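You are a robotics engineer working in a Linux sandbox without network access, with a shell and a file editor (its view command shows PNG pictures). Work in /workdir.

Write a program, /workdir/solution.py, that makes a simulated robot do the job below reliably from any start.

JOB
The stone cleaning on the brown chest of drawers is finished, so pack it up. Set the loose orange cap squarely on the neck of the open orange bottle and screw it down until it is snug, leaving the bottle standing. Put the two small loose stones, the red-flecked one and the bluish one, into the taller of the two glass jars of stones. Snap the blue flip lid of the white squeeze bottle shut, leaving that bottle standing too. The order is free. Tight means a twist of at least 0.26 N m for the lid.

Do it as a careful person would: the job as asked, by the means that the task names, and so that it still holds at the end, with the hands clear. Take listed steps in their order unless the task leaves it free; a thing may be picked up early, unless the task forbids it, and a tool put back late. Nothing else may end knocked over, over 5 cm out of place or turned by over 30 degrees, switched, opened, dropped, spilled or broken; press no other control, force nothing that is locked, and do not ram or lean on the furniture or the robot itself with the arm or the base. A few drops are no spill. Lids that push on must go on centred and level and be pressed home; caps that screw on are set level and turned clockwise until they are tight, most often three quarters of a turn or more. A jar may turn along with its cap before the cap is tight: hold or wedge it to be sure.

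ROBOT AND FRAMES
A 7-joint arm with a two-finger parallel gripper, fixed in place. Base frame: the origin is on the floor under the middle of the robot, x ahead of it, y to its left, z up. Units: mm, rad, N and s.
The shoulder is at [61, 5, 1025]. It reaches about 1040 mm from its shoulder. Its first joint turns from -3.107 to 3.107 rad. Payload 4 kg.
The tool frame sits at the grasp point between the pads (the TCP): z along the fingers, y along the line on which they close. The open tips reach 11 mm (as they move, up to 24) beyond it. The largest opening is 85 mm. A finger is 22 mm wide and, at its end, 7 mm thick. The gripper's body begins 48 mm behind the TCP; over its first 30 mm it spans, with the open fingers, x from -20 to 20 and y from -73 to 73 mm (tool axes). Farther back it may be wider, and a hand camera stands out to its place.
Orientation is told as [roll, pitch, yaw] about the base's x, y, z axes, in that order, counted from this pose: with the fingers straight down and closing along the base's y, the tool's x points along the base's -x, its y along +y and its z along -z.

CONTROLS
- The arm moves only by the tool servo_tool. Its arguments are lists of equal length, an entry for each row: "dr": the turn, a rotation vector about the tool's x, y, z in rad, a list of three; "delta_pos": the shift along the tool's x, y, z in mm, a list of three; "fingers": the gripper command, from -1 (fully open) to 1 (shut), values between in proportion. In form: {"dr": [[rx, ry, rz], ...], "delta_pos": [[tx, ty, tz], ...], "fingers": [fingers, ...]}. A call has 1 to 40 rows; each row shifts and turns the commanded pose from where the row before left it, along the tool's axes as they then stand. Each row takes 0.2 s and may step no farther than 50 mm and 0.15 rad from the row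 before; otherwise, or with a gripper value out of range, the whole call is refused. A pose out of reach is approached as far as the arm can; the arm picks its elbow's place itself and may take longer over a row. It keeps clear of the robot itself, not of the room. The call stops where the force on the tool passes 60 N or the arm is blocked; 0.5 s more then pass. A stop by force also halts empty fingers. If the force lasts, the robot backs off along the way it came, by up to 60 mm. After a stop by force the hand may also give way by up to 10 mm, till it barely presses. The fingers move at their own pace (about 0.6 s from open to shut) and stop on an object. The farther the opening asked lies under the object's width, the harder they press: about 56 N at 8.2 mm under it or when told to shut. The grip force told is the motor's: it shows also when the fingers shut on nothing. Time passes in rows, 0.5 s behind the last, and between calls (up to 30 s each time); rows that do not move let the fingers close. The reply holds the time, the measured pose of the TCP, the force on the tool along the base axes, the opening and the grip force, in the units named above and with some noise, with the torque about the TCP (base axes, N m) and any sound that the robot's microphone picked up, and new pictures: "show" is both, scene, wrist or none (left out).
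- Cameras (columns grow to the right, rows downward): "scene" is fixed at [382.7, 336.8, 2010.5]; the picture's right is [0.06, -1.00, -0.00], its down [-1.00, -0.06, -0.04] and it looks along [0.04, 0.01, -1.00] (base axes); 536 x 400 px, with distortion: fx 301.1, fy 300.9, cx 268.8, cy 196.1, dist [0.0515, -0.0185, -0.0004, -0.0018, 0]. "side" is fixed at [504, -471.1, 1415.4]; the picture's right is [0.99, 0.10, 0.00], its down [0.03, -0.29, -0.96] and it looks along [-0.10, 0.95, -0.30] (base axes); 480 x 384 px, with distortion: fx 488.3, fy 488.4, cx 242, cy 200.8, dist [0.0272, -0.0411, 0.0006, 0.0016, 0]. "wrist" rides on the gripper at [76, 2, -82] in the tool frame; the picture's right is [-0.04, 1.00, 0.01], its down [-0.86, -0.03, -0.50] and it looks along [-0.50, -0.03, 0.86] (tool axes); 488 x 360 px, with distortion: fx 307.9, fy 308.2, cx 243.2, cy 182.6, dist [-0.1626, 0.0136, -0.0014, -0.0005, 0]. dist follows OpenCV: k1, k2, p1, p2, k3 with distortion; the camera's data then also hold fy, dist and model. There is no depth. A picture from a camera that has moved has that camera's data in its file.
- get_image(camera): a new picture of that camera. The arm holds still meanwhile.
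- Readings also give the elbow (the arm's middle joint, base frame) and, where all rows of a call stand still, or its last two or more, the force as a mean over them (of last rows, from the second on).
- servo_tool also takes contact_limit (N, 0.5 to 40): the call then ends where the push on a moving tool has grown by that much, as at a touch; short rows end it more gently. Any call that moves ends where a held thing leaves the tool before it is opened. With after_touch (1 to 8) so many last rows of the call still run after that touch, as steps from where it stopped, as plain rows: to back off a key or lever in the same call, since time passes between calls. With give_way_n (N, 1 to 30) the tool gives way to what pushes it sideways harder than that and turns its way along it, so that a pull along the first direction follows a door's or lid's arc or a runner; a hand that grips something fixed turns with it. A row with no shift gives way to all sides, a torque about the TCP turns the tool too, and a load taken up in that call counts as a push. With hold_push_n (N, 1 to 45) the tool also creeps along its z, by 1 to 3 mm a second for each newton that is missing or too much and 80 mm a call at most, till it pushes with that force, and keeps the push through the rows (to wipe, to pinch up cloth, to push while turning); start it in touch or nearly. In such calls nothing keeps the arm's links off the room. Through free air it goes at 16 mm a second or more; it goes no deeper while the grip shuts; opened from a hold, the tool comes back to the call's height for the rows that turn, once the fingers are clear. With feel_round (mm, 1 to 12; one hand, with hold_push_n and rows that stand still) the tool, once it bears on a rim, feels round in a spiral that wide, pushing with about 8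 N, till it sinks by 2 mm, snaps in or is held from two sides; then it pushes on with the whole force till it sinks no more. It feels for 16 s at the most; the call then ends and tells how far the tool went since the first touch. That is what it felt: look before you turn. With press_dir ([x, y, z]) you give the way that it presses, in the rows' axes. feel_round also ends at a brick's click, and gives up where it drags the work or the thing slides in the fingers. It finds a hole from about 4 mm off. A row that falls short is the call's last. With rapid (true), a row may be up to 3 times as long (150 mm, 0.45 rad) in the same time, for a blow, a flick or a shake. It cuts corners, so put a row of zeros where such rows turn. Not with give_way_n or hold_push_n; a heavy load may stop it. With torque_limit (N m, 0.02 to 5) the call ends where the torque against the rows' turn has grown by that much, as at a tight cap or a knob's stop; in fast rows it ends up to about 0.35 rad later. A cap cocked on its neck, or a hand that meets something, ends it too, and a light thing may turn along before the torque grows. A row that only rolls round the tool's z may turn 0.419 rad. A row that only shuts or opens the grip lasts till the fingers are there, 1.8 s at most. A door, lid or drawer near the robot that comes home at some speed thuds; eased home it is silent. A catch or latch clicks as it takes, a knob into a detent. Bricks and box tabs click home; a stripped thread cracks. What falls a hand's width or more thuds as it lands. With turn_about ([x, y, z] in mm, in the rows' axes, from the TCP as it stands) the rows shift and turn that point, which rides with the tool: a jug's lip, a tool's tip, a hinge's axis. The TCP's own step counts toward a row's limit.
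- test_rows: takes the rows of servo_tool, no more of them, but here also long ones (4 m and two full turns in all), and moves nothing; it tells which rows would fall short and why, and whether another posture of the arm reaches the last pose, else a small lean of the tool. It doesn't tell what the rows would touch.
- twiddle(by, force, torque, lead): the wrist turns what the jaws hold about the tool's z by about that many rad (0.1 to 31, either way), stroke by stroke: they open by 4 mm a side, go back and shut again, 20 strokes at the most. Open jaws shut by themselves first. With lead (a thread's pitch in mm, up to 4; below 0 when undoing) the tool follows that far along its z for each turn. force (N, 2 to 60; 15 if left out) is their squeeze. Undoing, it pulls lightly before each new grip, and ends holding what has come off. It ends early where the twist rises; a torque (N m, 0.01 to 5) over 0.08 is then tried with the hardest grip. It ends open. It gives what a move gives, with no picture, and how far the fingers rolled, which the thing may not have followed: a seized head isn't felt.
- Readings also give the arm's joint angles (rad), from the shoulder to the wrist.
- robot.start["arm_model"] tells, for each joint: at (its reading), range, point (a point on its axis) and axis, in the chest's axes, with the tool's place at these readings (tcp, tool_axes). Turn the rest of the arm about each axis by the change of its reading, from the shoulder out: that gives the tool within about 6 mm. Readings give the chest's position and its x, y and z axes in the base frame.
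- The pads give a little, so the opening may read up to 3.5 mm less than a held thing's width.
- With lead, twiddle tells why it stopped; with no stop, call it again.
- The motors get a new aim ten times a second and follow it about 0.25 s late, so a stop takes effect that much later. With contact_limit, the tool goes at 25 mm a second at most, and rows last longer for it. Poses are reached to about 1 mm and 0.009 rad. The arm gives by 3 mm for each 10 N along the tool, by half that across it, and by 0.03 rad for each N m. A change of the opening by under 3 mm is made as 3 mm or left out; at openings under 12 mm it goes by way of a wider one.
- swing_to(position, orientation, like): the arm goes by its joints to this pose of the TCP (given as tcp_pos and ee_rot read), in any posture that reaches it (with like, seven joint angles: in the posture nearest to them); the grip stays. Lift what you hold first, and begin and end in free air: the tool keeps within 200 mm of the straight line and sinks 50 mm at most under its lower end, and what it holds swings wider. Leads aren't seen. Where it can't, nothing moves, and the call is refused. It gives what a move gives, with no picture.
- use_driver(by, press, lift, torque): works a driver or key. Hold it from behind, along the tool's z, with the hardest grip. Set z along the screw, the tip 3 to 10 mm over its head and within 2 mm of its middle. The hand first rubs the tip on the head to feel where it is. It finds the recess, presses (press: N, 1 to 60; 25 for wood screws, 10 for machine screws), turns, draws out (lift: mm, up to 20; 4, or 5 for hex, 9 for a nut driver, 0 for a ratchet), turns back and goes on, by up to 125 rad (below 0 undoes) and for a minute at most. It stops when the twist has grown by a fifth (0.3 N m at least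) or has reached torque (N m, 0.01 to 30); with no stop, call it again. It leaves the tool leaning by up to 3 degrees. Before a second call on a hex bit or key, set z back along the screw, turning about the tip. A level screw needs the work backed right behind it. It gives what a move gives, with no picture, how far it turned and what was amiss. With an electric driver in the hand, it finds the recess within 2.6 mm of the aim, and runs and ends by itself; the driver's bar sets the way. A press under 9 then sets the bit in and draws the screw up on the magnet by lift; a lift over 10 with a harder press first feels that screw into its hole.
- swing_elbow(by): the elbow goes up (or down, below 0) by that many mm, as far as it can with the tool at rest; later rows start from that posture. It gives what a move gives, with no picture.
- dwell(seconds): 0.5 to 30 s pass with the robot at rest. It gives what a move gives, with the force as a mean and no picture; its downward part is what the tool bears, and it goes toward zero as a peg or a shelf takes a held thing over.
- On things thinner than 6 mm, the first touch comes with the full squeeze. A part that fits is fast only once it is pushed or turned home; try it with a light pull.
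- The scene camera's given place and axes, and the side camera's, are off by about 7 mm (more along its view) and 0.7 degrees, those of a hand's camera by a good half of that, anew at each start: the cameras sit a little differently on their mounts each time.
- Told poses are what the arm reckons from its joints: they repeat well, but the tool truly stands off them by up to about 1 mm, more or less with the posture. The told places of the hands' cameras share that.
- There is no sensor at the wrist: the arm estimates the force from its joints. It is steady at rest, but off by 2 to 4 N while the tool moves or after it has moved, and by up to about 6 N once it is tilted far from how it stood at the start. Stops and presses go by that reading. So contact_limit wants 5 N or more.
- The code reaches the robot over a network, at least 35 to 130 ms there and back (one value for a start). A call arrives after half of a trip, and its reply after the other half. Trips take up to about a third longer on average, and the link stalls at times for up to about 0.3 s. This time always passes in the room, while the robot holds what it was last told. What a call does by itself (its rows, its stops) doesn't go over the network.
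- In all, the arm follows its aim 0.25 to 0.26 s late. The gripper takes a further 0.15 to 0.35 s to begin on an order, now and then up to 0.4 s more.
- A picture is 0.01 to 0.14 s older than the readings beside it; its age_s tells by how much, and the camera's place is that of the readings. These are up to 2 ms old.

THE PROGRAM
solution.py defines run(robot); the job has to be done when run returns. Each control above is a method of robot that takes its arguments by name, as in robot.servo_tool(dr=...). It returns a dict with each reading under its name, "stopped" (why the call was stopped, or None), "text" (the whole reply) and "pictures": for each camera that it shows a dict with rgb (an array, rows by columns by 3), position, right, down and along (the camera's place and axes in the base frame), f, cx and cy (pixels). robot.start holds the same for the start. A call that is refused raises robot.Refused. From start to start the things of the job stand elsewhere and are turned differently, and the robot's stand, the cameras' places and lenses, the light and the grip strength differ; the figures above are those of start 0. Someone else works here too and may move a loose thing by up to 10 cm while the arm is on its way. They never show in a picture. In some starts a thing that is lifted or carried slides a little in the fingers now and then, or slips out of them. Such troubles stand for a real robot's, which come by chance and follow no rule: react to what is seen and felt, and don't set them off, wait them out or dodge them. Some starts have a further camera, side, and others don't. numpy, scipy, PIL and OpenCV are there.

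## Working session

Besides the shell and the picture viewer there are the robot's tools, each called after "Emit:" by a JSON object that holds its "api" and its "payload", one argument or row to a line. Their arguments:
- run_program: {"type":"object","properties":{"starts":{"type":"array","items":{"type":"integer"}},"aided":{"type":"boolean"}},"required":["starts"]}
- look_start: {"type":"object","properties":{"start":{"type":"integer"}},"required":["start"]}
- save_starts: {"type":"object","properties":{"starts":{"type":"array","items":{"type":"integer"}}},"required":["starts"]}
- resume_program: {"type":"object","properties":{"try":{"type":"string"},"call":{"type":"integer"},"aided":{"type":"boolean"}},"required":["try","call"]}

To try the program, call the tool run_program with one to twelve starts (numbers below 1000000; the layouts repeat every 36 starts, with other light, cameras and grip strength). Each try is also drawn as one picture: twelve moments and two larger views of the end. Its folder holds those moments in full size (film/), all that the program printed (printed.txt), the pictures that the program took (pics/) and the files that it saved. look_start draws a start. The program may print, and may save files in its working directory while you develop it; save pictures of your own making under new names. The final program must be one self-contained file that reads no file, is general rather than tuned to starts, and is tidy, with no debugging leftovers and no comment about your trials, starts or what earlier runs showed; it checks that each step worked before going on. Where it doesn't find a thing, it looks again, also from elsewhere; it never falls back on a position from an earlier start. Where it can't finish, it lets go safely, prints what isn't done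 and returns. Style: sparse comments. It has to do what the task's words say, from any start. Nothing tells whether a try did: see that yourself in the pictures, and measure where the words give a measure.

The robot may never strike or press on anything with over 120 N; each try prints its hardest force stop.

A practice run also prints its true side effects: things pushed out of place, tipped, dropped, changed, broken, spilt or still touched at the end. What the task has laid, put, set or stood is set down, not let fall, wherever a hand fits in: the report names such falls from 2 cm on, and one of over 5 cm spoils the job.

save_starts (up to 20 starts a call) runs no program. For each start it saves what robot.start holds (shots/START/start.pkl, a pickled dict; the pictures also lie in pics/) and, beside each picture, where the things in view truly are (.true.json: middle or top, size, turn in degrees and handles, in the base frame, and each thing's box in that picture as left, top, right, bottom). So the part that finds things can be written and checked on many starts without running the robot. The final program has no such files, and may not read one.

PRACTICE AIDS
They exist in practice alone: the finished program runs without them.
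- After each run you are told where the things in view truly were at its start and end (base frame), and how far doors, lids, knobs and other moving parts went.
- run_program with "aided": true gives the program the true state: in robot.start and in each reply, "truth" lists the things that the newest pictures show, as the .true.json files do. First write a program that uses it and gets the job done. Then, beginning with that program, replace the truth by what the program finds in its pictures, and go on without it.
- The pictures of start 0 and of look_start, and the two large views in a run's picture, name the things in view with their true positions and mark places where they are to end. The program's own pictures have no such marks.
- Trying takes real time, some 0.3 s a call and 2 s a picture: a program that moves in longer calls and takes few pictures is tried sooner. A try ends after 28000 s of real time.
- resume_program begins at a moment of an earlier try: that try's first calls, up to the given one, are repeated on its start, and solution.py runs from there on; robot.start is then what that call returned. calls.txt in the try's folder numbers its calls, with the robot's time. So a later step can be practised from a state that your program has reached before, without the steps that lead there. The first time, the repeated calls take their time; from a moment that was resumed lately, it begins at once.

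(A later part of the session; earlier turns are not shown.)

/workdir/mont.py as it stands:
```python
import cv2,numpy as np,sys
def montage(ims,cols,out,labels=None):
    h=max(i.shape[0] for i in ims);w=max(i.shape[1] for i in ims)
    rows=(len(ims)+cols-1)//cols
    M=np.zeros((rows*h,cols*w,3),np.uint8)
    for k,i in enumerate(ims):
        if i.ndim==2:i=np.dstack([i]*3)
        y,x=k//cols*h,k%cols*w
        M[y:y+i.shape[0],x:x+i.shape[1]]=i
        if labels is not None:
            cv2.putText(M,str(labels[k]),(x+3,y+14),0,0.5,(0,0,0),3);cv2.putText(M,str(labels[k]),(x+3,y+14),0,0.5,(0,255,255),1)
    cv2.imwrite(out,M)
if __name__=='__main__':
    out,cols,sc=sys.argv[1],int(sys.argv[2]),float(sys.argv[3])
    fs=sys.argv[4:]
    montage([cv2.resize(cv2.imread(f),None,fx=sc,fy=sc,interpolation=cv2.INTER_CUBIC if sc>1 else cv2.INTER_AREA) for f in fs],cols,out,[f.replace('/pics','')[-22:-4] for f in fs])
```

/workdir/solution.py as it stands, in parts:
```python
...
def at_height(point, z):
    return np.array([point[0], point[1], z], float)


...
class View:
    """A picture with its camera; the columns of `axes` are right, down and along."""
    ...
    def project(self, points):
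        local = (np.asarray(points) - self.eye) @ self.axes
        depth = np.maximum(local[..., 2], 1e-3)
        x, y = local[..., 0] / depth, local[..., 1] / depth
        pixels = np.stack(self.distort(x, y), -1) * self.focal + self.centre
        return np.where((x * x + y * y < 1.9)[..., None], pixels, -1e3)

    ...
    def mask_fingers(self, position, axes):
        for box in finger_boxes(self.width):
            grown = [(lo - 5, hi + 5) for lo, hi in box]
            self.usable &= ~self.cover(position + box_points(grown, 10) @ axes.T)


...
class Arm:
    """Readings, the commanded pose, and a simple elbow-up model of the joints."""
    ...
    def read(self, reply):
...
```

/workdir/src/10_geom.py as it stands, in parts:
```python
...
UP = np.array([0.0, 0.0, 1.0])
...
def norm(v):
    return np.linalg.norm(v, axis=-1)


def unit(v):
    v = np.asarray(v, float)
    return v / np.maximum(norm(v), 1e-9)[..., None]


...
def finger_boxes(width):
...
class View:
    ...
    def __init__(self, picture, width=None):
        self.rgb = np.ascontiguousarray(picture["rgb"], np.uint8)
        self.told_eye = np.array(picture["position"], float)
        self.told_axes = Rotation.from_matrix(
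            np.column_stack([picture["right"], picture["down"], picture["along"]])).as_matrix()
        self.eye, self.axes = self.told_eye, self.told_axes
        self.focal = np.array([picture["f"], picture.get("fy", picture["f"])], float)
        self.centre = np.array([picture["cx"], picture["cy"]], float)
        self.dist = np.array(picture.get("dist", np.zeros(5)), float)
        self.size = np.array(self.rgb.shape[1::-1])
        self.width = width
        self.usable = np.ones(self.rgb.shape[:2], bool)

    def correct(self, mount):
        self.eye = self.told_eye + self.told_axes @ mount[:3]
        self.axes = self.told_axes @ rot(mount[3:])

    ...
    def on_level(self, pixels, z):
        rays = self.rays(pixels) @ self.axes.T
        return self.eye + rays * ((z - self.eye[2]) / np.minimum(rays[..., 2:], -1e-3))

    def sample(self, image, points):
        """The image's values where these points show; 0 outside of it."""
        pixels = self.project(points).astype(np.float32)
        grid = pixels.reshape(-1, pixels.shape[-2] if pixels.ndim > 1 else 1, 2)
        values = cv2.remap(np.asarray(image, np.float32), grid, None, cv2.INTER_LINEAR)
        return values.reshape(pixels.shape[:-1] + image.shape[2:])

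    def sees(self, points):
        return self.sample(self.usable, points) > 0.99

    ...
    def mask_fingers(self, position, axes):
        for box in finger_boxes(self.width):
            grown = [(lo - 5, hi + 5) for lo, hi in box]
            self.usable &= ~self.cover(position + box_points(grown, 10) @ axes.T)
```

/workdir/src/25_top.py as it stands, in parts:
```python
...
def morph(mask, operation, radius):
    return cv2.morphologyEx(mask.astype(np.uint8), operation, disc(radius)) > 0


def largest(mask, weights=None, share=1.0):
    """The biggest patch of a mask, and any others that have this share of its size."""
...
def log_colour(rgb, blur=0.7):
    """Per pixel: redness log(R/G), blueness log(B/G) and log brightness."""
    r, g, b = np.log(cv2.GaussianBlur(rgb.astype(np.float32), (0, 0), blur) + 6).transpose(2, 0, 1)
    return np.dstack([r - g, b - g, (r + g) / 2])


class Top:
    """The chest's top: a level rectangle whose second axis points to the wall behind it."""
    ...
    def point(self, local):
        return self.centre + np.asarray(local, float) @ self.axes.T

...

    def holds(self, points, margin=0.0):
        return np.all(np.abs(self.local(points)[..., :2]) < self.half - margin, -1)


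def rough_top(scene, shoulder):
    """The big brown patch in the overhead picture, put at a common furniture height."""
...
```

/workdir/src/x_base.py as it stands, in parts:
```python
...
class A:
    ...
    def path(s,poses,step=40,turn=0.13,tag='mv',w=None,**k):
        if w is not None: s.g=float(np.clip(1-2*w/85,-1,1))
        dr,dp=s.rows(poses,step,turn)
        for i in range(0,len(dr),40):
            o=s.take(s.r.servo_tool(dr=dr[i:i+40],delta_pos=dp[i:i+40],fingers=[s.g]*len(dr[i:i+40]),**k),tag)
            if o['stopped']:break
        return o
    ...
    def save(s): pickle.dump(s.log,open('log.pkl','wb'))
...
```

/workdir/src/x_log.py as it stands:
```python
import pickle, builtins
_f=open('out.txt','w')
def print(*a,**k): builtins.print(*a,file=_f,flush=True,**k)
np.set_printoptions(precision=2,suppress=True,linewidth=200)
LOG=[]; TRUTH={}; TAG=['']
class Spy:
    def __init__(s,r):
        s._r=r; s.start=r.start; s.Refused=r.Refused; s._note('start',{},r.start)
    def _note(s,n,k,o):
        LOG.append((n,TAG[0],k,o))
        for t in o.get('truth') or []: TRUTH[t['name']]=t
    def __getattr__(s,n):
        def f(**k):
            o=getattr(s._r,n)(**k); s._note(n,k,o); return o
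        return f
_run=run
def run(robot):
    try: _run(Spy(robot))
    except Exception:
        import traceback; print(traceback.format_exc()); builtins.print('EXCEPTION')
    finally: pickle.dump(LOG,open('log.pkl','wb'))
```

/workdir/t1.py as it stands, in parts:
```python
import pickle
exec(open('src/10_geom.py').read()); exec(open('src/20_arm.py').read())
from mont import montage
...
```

```bash
cd /workdir; for d in runs/010*; do echo $d $(grep -v 'recentre.*True' $d/out.txt | cut -c1-100 | uniq -c); done
cat > lib.py <<'E'
import pickle,glob,sys,time,os
for f in sorted(glob.glob('/workdir/src/[0-9]*.py')): exec(compile(open(f).read(),f,'exec'))
from mont import montage
np.set_printoptions(precision=1,suppress=True,linewidth=200)
def load(d):
    L=pickle.load(open(d+'/log.pkl','rb'))
    class R: start=L[0][3]
    arm=Arm(R); V=[]; T={}; S=[]
    for n,tag,k,o in L:
        if 'tcp_pos' in o: arm.read(o)
        for t in o.get('truth') or []: T[t['name']]=t
        for c,p in o['pictures'].items():
            v=View(p,arm.width); v.tag=tag; v.T=dict(T); v.pose=arm.pose
            if c=='wrist': v.mask_fingers(*arm.pose); V.append(v)
            if c=='scene': S.append(v)
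    return arm,V,S,T
def runs(p): return sorted(glob.glob(f'/workdir/runs/{p}*'),key=lambda d:(d.split('_start')[0],int(d.split('start')[-1])))
def bgr(v): return v.rgb[...,::-1].copy()
def draw(im,v,P,c=(0,255,0),sc=1,off=(0,0)):
    for p in v.project(np.reshape(P,(-1,3))): cv2.circle(im,tuple(np.round((p-off+.5)*sc-.5).astype(int)),0 if sc<2 else 1,c,-1)
E
cat > t3.py <<'E'
from lib import *
ims=[]
for d in runs('010'):
    arm,V,S,T=load(d)
    for n,k in (('cream cleanser flip lid',0),('cleaner bottle',0),('tall jar',1)):
        vs=[v for v in V if v.tag==n]; t=T[n]
        c=np.array(t['pivot']) if 'pivot' in t else at_height(t['centre'],t['foot_top_z'][1])
        if not vs: ims.append(np.zeros((2,2,3),np.uint8)); continue
        v=vs[min(k,len(vs)-1)]; ims.append(cv2.getRectSubPix(bgr(v),(200,200),tuple(v.project(c))))
montage(ims,9,'v/a.png')
E
python3 t3.py
```

```text
runs/010_start1 1 ['cream cleanser flip lid'] True 50 [ 0.15 0.87 -0.07 0.56 -0.38 1.22 1.88] None 1 ['cleaner bottle'] True 50 [ 0.48 0.38 0.03 1.24 -0.03 1.37 0.15] None 1 ['tall jar'] True 50 [ 0.49 0.28 0.04 1.47 -0.4 1.1 -0.03] None
runs/010_start11
runs/010_start13 1 swing refused 3 no view ['first'] 1 ['tall jar'] True 50 [-0.13 0.25 -0.02 1.26 -0.01 1.66 1.46] None 1 ['tall jar'] True 50 [-0.48 0.23 0.09 1.4 -0.39 1.6 1.64] None 1 ['tall jar'] True 50 [-0.4 0.28 0.1 1.27 -0.35 1.68 1.28] None 1 no view ['end']
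runs/010_start15 1 swing refused 1 no view ['first'] 2 no view ['cleaner bottle'] 1 no way 1 no view ['cleaner bottle'] 1 no view ['end']
runs/010_start16 1 no view ['end']
runs/010_start18 4 swing refused 1 ['cream cleanser flip lid'] True 50 [ 0.45 0.94 -0.25 0.45 0.27 1.21 -1.1 ] None 1 ['tall jar'] True 50 [ 0.78 0.32 0.04 1.43 -0.17 1.02 -0.66] None
runs/010_start19 1 swing refused 3 no view ['first'] 3 no view v 1 no way 1 no view ['end']
runs/010_start2 3 no view ['first'] 2 no view v 1 no view ['end']
runs/010_start3 1 swing refused 1 ['cream cleanser flip lid'] True 50 [ 0.44 0.92 -0.34 0.39 0.04 1.44 -0.81] None
runs/010_start4 1 swing refused 2 no view ['first'] 1 no view v 1 no view ['end']
runs/010_start7 3 no view ['first'] 1 no view ['end']
runs/010_start8 1 ['cleaner bottle'] True 50 [ 0.3 0.28 0.12 1.49 -0.51 1.13 2.08] None
```

View /workdir/v/a.png

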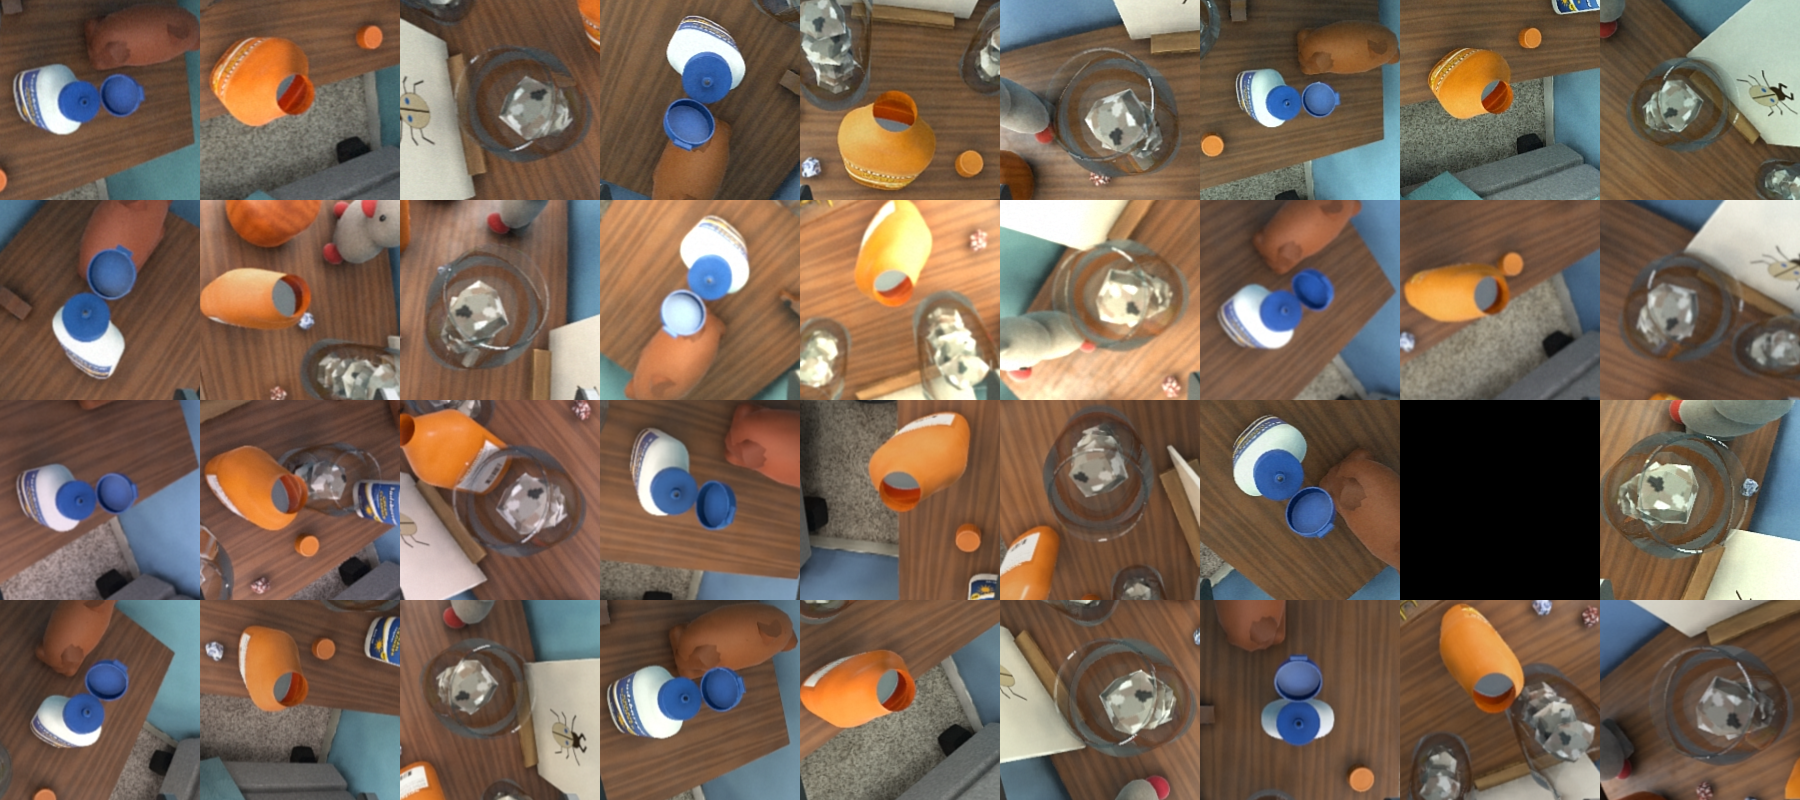

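```bash
cd /workdir; cat > src/30_calib.py <<'E'
# ---------------------------------------------------------------- the hand camera's true place

class Calibration:
    """Finds how the hand camera really sits, from features that its pictures share."""

    SPREAD = np.array([3.0, 3.0, 4.0, 0.006, 0.006, 0.006])

    def __init__(self):
        self.mount = np.zeros(6)
        self.views, self.features, self.pairs = [], [], []
        self.sift = cv2.SIFT_create(900, contrastThreshold=0.012, edgeThreshold=8, enable_precise_upscale=True)

    def add(self, view):
        grey = cv2.cvtColor(view.rgb, cv2.COLOR_RGB2GRAY)
        keys, codes = self.sift.detectAndCompute(grey, morph(view.usable, cv2.MORPH_ERODE, 4).astype(np.uint8))
        if len(keys) < 10:
            return
        rays = view.rays([key.pt for key in keys])
        for other, (other_rays, other_codes) in zip(self.views, self.features):
            if norm(other.eye - view.eye) < 25:
                continue
            matches = np.array([(a.queryIdx, a.trainIdx) for a, b in cv2.BFMatcher().knnMatch(codes, other_codes, 2)
                                if a.distance < 0.8 * b.distance], int).reshape(-1, 2)
            a, b = rays[matches[:, 0]], other_rays[matches[:, 1]]
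            good = np.abs(self.misses(view, other, a, b)) < 9
            if good.sum() >= 6:
                self.pairs.append((view, other, a[good], b[good]))
        self.views.append(view)
        self.features.append((rays, codes))

    @staticmethod
    def misses(first, second, a, b):
        """By about how many pixels matched rays pass each other."""
        base = unit(second.eye - first.eye)
        a, b = np.cross(a @ first.axes.T, base), np.cross(b @ second.axes.T, base)
        return first.focal[0] * (np.cross(a, b) @ base) / np.sqrt(norm(a) ** 2 + norm(b) ** 2 + 1e-6)

    def solve(self):
        def residuals(scaled):
            for view in self.views:
                view.correct(scaled * self.SPREAD)
            parts = [(self.misses(*pair), min(1, 40 / len(pair[2]))) for pair in self.pairs]
            return np.concatenate([np.sign(e) * np.sqrt(w * np.log1p((e / soft) ** 2)) for e, w in parts] + [scaled])

        scaled = self.mount / self.SPREAD
        for soft in (2.0, 0.5):
            scaled = optimize.least_squares(residuals, scaled, ftol=1e-5, max_nfev=25).x
        self.mount = scaled * self.SPREAD
        for view in self.views:
            view.correct(self.mount)

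    def cloud(self):
        """The matched features as points in space."""
        points = [np.zeros((0, 3))]
        for first, second, a, b in self.pairs:
            good = np.abs(self.misses(first, second, a, b)) < 1
            a, b = a[good] @ first.axes.T, b[good] @ second.axes.T
            across = np.cross(a, b)
            depth = np.sum(np.cross(second.eye - first.eye, b) * across, 1) / np.maximum(norm(across) ** 2, 1e-9)
            points.append((first.eye + a * depth[:, None])[(norm(across) > 0.15) & (depth > 0)])
        return np.vstack(points)


E
cat > t4.py <<'E'
from lib import *
M={}
for d in runs('010'):
    arm,V,S,T=load(d); out=[]
    for sel in (('first','survey'),('cream cleanser flip lid','cleaner bottle','tall jar'),None):
        t0=time.time(); c=Calibration()
        for v in V:
            v.correct(np.zeros(6))
        for v in V[1:]:
            if sel is None or v.tag in sel: c.add(v)
        c.solve(); P=c.cloud(); z0=T['tall jar']['foot_top_z'][0]
        z=P[np.abs(P[:,2]-z0)<12,2]-z0
        e=np.concatenate([c.misses(*p) for p in c.pairs])
        print(d[-7:],len(c.views),len(e),'%.2f'%np.median(np.abs(e)),c.mount*[1,1,1,1e3,1e3,1e3],len(z),np.percentile(z,[25,50,75]),'%.1fs'%(time.time()-t0))
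    M[d]=c.mount
pickle.dump(M,open('mounts.pkl','wb'))
E
python3 t4.py
```

```text
_start1 14 4588 0.17 [-2.4  1.5 -2.4 -1.3  4.7 -4. ] 299 [1.4 7.1 9.9] 1.2s
_start1 12 2256 0.17 [-2.3  1.3 -2.6 -1.5  4.5 -3.6] 123 [0.  7.2 9.8] 1.0s
_start1 27 14610 0.17 [-2.3  1.5 -2.7 -1.3  4.6 -3.8] 766 [ 2.2  7.6 10. ] 3.7s
_start2 9 736 0.20 [ 1.5 -1.6  3.7  3.9  3.7  3.2] 45 [-3.6  4.4  9. ] 0.6s
_start2 13 1372 0.26 [ 1.3 -2.   3.6  3.7  4.1  2.2] 144 [-2.2  1.6  8.5] 1.1s
_start2 22 4415 0.25 [ 1.4 -1.7  3.8  4.   3.9  2.1] 403 [-2.9  2.   7.7] 2.3s
_start3 14 3413 0.22 [-1.7 -0.4  4.1  2.8 -2.4  5.6] 397 [-2.6  1.4  7.1] 1.3s
_start3 12 1753 0.29 [-1.6 -0.4  3.2  2.8 -2.8  5.3] 226 [-0.8  1.6  5.6] 1.1s
_start3 27 11196 0.26 [-1.7 -0.3  3.6  2.9 -2.5  5.1] 1216 [-1.9  1.3  6.6] 4.0s
_start4 11 2447 0.14 [-1.1  3.5 -2.3 -3.9  3.8 -0.3] 87 [ 4.3  9.1 10.7] 0.9s
_start4 12 2240 0.15 [-0.7  3.6 -1.8 -3.4  3.4  0.1] 60 [ 2.9  8.8 10.4] 0.9s
_start4 23 10330 0.15 [-0.9  3.5 -2.  -3.8  3.5  0.1] 297 [ 2.9  8.5 10.7] 3.1s
_start7 14 3298 0.19 [ 3.   3.6 -0.4  1.1  1.6  5.1] 587 [-0.4  4.1  9.1] 1.3s
_start7 14 2587 0.19 [ 2.9  3.7 -1.6  0.9  1.8  6.3] 416 [-1.4  2.8  8.5] 1.4s
_start7 28 13674 0.20 [ 3.   3.6 -1.3  0.9  1.7  6.2] 2015 [-1.3  2.9  8.6] 4.7s
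_start8 15 7733 0.14 [ 0.8  3.3 -1.6  1.1  1.2 -1.4] 184 [ 2.6  8.  10.3] 1.4s
_start8 12 3484 0.17 [ 1.   3.  -0.8  1.4  0.9 -1.3] 140 [1.  5.4 9.6] 0.9s
_start8 28 25350 0.15 [ 1.   3.2 -1.   1.4  0.9 -1. ] 636 [ 2.4  7.3 10.3] 4.2s
start11 14 6375 0.10 [-0.1  2.7  2.9 -1.4 10.  -3.1] 271 [ 4.2  8.4 10.2] 1.3s
start11 12 2553 0.17 [-0.2  2.6  2.1 -1.5 10.2 -3.7] 150 [ 1.9  6.9 10.6] 0.9s
start11 27 18935 0.13 [-0.3  2.7  2.  -1.5 10.3 -3.6] 678 [ 2.8  8.  10.4] 3.6s
start13 11 1442 0.18 [ 2.4 -0.1 -5.9 -8.8  0.4 -4.7] 155 [-1.8  4.4  9.4] 0.9s
start13 14 2696 0.19 [ 2.6  0.4 -7.3 -8.9  0.  -3.8] 216 [-1.9  1.1  6.9] 1.2s
start13 25 8450 0.20 [ 2.5  0.5 -6.8 -8.5 -0.  -4.3] 677 [-1.2  2.6  9.1] 3.3s
start15 13 1746 0.31 [  2.    5.  -11.4   0.4   4.6  -0.9] 216 [-2.3  3.7  7.8] 1.2s
start15 8 645 0.25 [ 1.8  4.6 -9.6  0.3  5.5  1.4] 115 [-1.1  1.8  7.3] 0.6s
start15 21 5093 0.31 [  1.8   5.  -11.7   0.5   5.1   0.3] 679 [-1.9  3.1  7.8] 2.6s
start16 14 4216 0.14 [ 1.6  3.3  5.4 -6.7  7.2  5.4] 185 [ 1.7  7.5 10.1] 1.3s
start16 12 2367 0.17 [ 2.1  3.2  5.9 -6.7  6.4  5.8] 181 [-1.   4.7  8.7] 1.0s
start16 26 13989 0.15 [ 2.   3.2  5.5 -6.7  6.7  5.5] 668 [0.7 6.6 9.5] 3.7s
start18 14 3569 0.13 [-1.6  6.1  4.6  3.  -1.2  0.2] 268 [0.3 6.3 9.7] 1.3s
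start18 12 2611 0.13 [-1.7  5.9  4.4  2.8 -1.1 -0.1] 199 [-3.   0.1  8.5] 1.1s
start18 27 13641 0.14 [-1.7  6.2  4.3  3.1 -1.1 -0.4] 826 [-1.1  3.7  9.5] 4.0s
start19 8 1599 0.12 [ 0.2  0.1 -6.1  0.5  6.4 -1.7] 49 [ 2.5  8.3 11.4] 0.6s
start19 11 2046 0.14 [ 0.3 -0.1 -5.8  0.3  6.2 -2. ] 97 [ 1.5  8.7 10.4] 1.0s
start19 19 7919 0.13 [ 0.3 -0.1 -5.8  0.3  6.2 -1.9] 304 [ 3.6  8.3 10.9] 2.2s
```

```bash
cd /workdir; sed -i 's/SPREAD = np.array(\[3.0, 3.0, 4.0/SPREAD = np.array([3.5, 3.5, 6.0/' src/30_calib.py
cat >> src/30_calib.py <<'E'
def top_height(views, top):
    """The level at which the wood grain of all pictures falls into one."""
    grains = []
    for view in views:
        colour = log_colour(view.rgb, 0.8)
        grain = colour[..., 2] - cv2.GaussianBlur(colour[..., 2], (0, 0), 3)
        grain /= np.sqrt(cv2.GaussianBlur(grain ** 2, (0, 0), 5)) + 0.005
        grains.append(grain * (view.usable & (colour[..., 0] > 0.12)))
    grid = top.grid((9.0, 2.5))

    def agreement(z):
        stack = np.array([view.sample(grain, grid + UP * (z - top.z)) for view, grain in zip(views, grains)])
        return np.sum(stack.sum(0) ** 2) - np.sum(stack ** 2)

    z = max(top.z + np.arange(-150, 150, 4.0), key=agreement)
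    return max(z + np.arange(-4, 4, 0.25), key=agreement)


E
python3 - <<'E'
s=open('src/25_top.py').read()
s=s.replace('''    def holds(''','''    def grid(self, step, margin=0.0):
        x, y = (np.arange(-half, half, s) for half, s in zip(self.half + margin, np.broadcast_to(step, 2)))
        return self.point(np.stack(np.meshgrid(x, y, [0.0], indexing="ij"), -1)[:, :, 0])

    def holds(''')
open('src/25_top.py','w').write(s)
s=open('src/10_geom.py').read()
s=s.replace('''        for box in finger_boxes(self.width):''','''        self.usable = np.ones(self.rgb.shape[:2], bool)
        for box in finger_boxes(self.width):''')
open('src/10_geom.py','w').write(s)
E
cat >> lib.py <<'E'
def loadc(d):
    arm,V,S,T=load(d)
    f=d+'/mount.npy'; f='/workdir/cache/'+d.split('/')[-1]+'.npy'; os.makedirs('/workdir/cache',exist_ok=True)
    if not os.path.exists(f):
        c=Calibration()
        for v in V[1:30]: c.add(v)
        c.solve(); np.save(f,c.mount)
    m=np.load(f)
    for v in V: v.correct(m); v.mask_fingers(*v.pose)
    return arm,V,S,T
E
cat > t5.py <<'E'
from lib import *
ims=[]
for d in runs('010'):
    arm,V,S,T=loadc(d); z0=T['tall jar']['foot_top_z'][0]
    top=rough_top(S[0],arm.shoulder); t0=time.time()
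    sv=[v for v in V if v.tag in('first','survey')]; fv=[v for v in V if v.tag=='first']
    z=top_height(sv,top)
    print(d[-7:],z-z0,top_height(fv,top)-z0 if len(fv)==3 else None,top_height(sv[-6:],top)-z0,time.time()-t0)
    if d[-2:] in('t7','t8','15','t2'):
        v=sv[-6]; c=log_colour(v.rgb)
        ims+=[bgr(v)]+[cv2.applyColorMap(np.clip(x,0,255).astype(np.uint8),cv2.COLORMAP_TURBO) for x in ((c[...,0]+.3)*200,(c[...,1]+1)*170)]
montage(ims,3,'v/a.png')
E
python3 t5.py
```

```text
_start1 0.25 10.25 2.25 1.8188555240631104
_start2 0.5 None -1.75 2.174060583114624
_start3 0.75 1.25 3.75 2.156618595123291
_start4 0.5 None 0.0 2.0998997688293457
_start7 0.5 None 1.5 1.5925648212432861
_start8 1.25 5.25 2.75 2.3115406036376953
start11 -0.25 2.0 -4.25 2.159693717956543
start13 0.25 None -5.0 1.2233490943908691
start15 0.25 None -0.25 2.57487154006958
start16 0.25 3.25 2.0 2.5075292587280273
start18 0.5 5.5 0.25 1.8699924945831299
start19 0.0 None 0.5 1.6441607475280762
```

View /workdir/v/a.png

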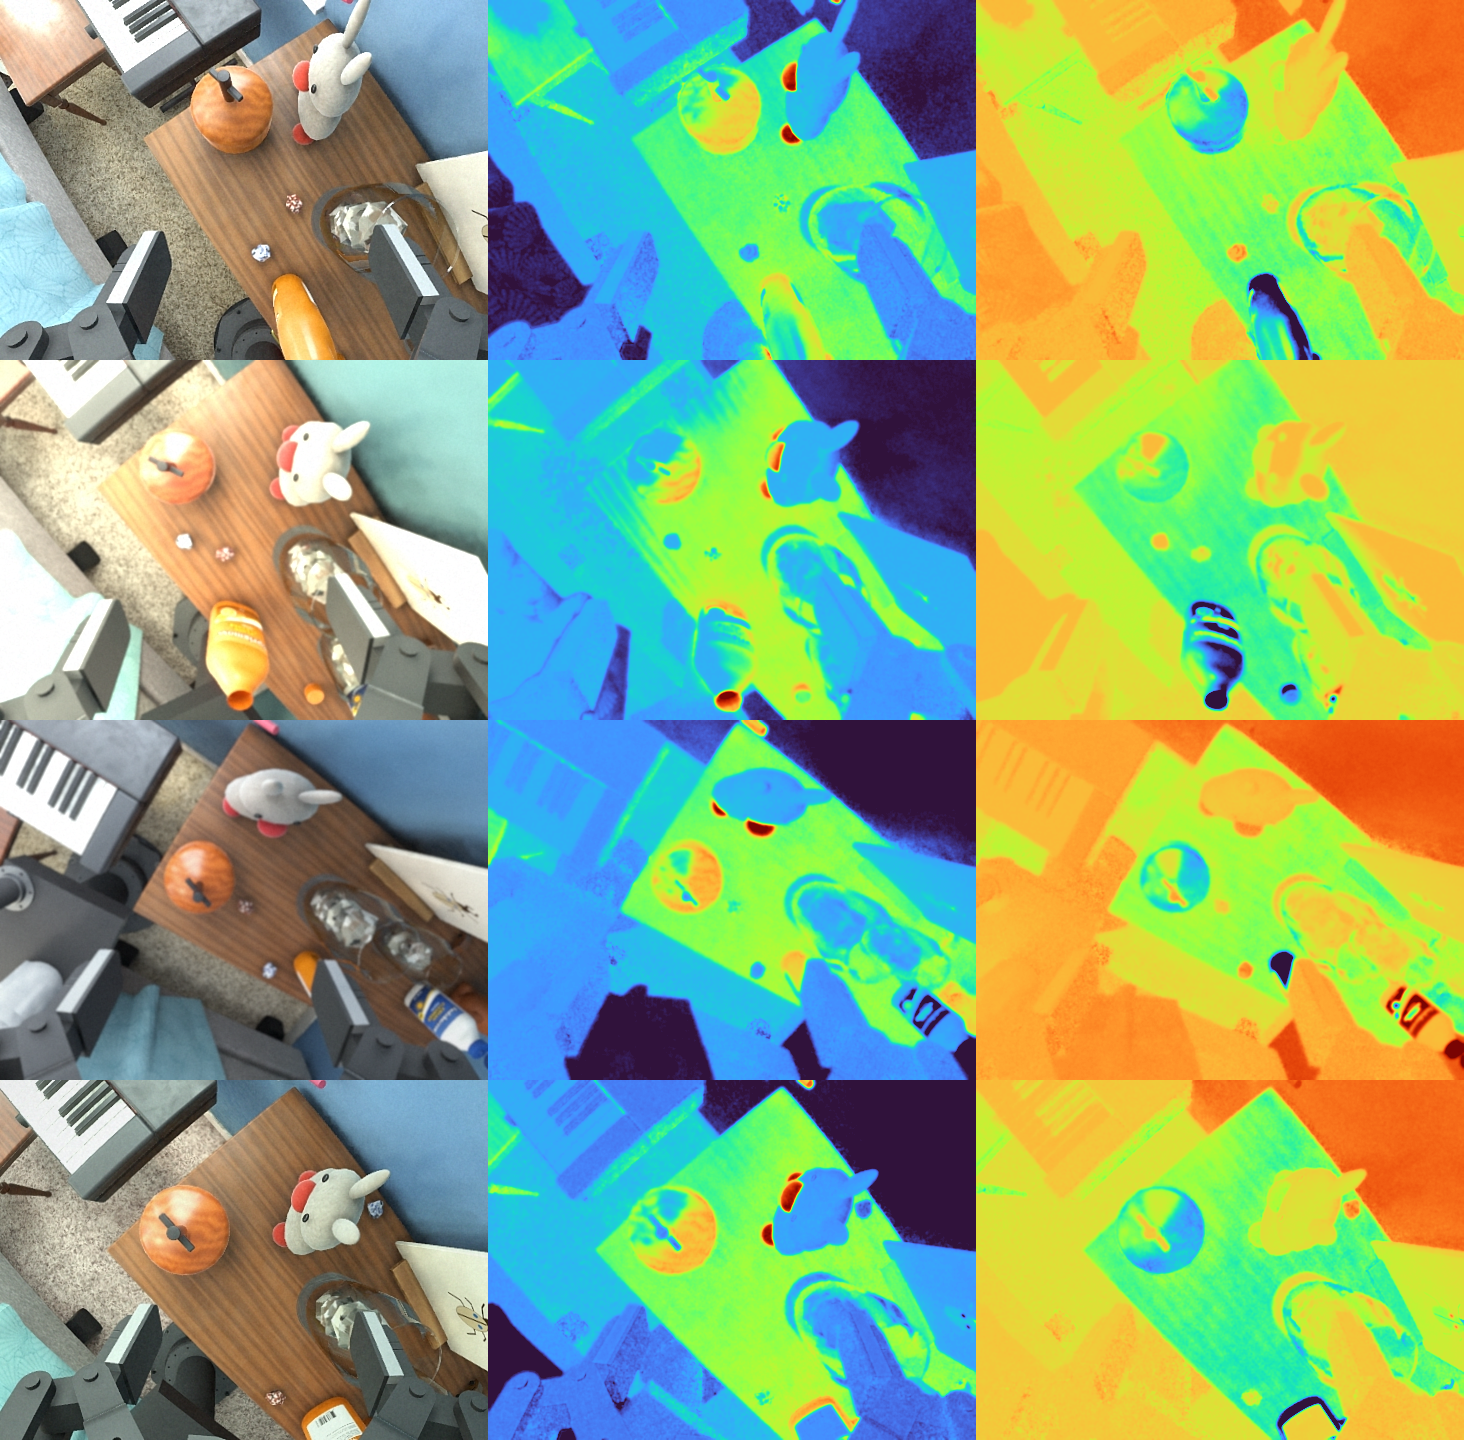

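```bash
cd /workdir; cat > src/35_map.py <<'E'
# ---------------------------------------------------------------- what stands on the chest

def quantile(stack, seen, share):
    """Across the pictures that see each place, the value that this share of them lie under."""
    seen = seen.reshape(seen.shape + (1,) * (stack.ndim - seen.ndim))
    ordered = np.sort(np.where(seen, stack, np.inf), 0)
    rank = np.round(share * np.maximum(seen.sum(0) - 1, 0)).astype(int)
    return np.nan_to_num(np.take_along_axis(ordered, rank[None], 0)[0], posinf=0.0)


def classify(view, top):
    """Mark in a picture how its colours differ from the wood's, and which pixels are bare wood."""
    view.colour = log_colour(view.rgb)
    grid = top.grid(8.0, -20)
    samples = view.sample(view.colour, grid)[view.sees(grid)]
    samples = samples[(samples[:, 0] > 0.15) & (samples[:, 1] < 0.03)]
    if len(samples) < 50:
        samples = view.colour.reshape(-1, 3)
    view.wood = np.median(samples, 0)
    view.tint = view.colour - view.wood
    red, blue, light = cv2.GaussianBlur(view.tint, (0, 0), 0.8).transpose(2, 0, 1)
    sheen = np.clip(0.6 * light + 0.1, 0.1, 0.55)
    pale = np.clip(-(red * view.wood[0] + blue * view.wood[1]) / max(norm(view.wood[:2]) ** 2, 0.01), -0.05, sheen)
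    view.odd = np.hypot(red + pale * view.wood[0], blue + pale * view.wood[1])
    view.bare = ~morph(view.odd > 0.085, cv2.MORPH_CLOSE, 2) & view.usable


def exact_top(views, top, shoulder):
    grid = top.grid(4.0, (250, 150))
    seen = np.array([view.sees(grid) for view in views])
    wood = quantile(np.array([view.sample(view.bare, grid) for view in views]), seen, 0.45) > 0.5
    wood = morph(wood & (seen.sum(0) >= 2), cv2.MORPH_OPEN, 4)
    return Top(grid[wood & largest(morph(wood, cv2.MORPH_CLOSE, 6), share=0.3)], top.z, shoulder)


E
cat >> lib.py <<'E'
def prep(d):
    arm,V,S,T=loadc(d); z0=T['tall jar']['foot_top_z'][0]
    top=rough_top(S[0],arm.shoulder)
    top=Top(S[0].on_level(S[0].project(top.grid(10.).reshape(-1,3)),z0),z0,arm.shoulder)
    sv=[v for v in V if v.tag in('first','survey')]
    for v in V: classify(v,top)
    top=exact_top(sv,top,arm.shoulder)
    return arm,V,sv,T,top
E
cat > t6.py <<'E'
from lib import *
ims=[]
for d in runs('010'):
    arm,V,sv,T,top=prep(d); print(d[-7:],top.half,top.half/top.z*800)
    g=top.grid(2.5,30); 
    seen=np.array([v.sees(g) for v in sv])
    o=quantile(np.array([v.sample(v.rgb,g+UP*12) for v in sv]),seen,.5)[...,::-1]
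    w=np.array([np.exp(-(norm((g-v.eye)[...,:2])/(v.eye[2]-top.z)/0.4)**2) for v in sv])*seen
    b=(np.array([v.sample(v.bare,g) for v in sv])*w).sum(0)/(w.sum(0)+1e-9)
    for x in (o,np.dstack([b*255]*3)): 
        x=np.ascontiguousarray(np.rot90(x.astype(np.uint8))); cv2.rectangle(x,(12,12),(x.shape[1]-12,x.shape[0]-12),(0,255,0)); ims.append(x)
montage(ims,4,'v/a.png')
E
python3 t6.py
```

```text
_start1 [474. 190.] [502.9 201.6]
_start2 [538. 218.] [504.  204.2]
_start3 [466. 184.] [493.8 195. ]
_start4 [476.1 218.2] [441.9 202.5]
_start7 [466. 188.] [499.7 201.6]
_start8 [482. 194.] [510.1 205.3]
start11 [487.2 197.3] [504.8 204.5]
start13 [456.8 194.2] [486.  206.5]
start15 [547.3 219.6] [501.5 201.2]
start16 [522.7 209.6] [505.7 202.8]
start18 [472. 188.] [511.7 203.8]
start19 [524. 212.] [498.5 201.7]
```

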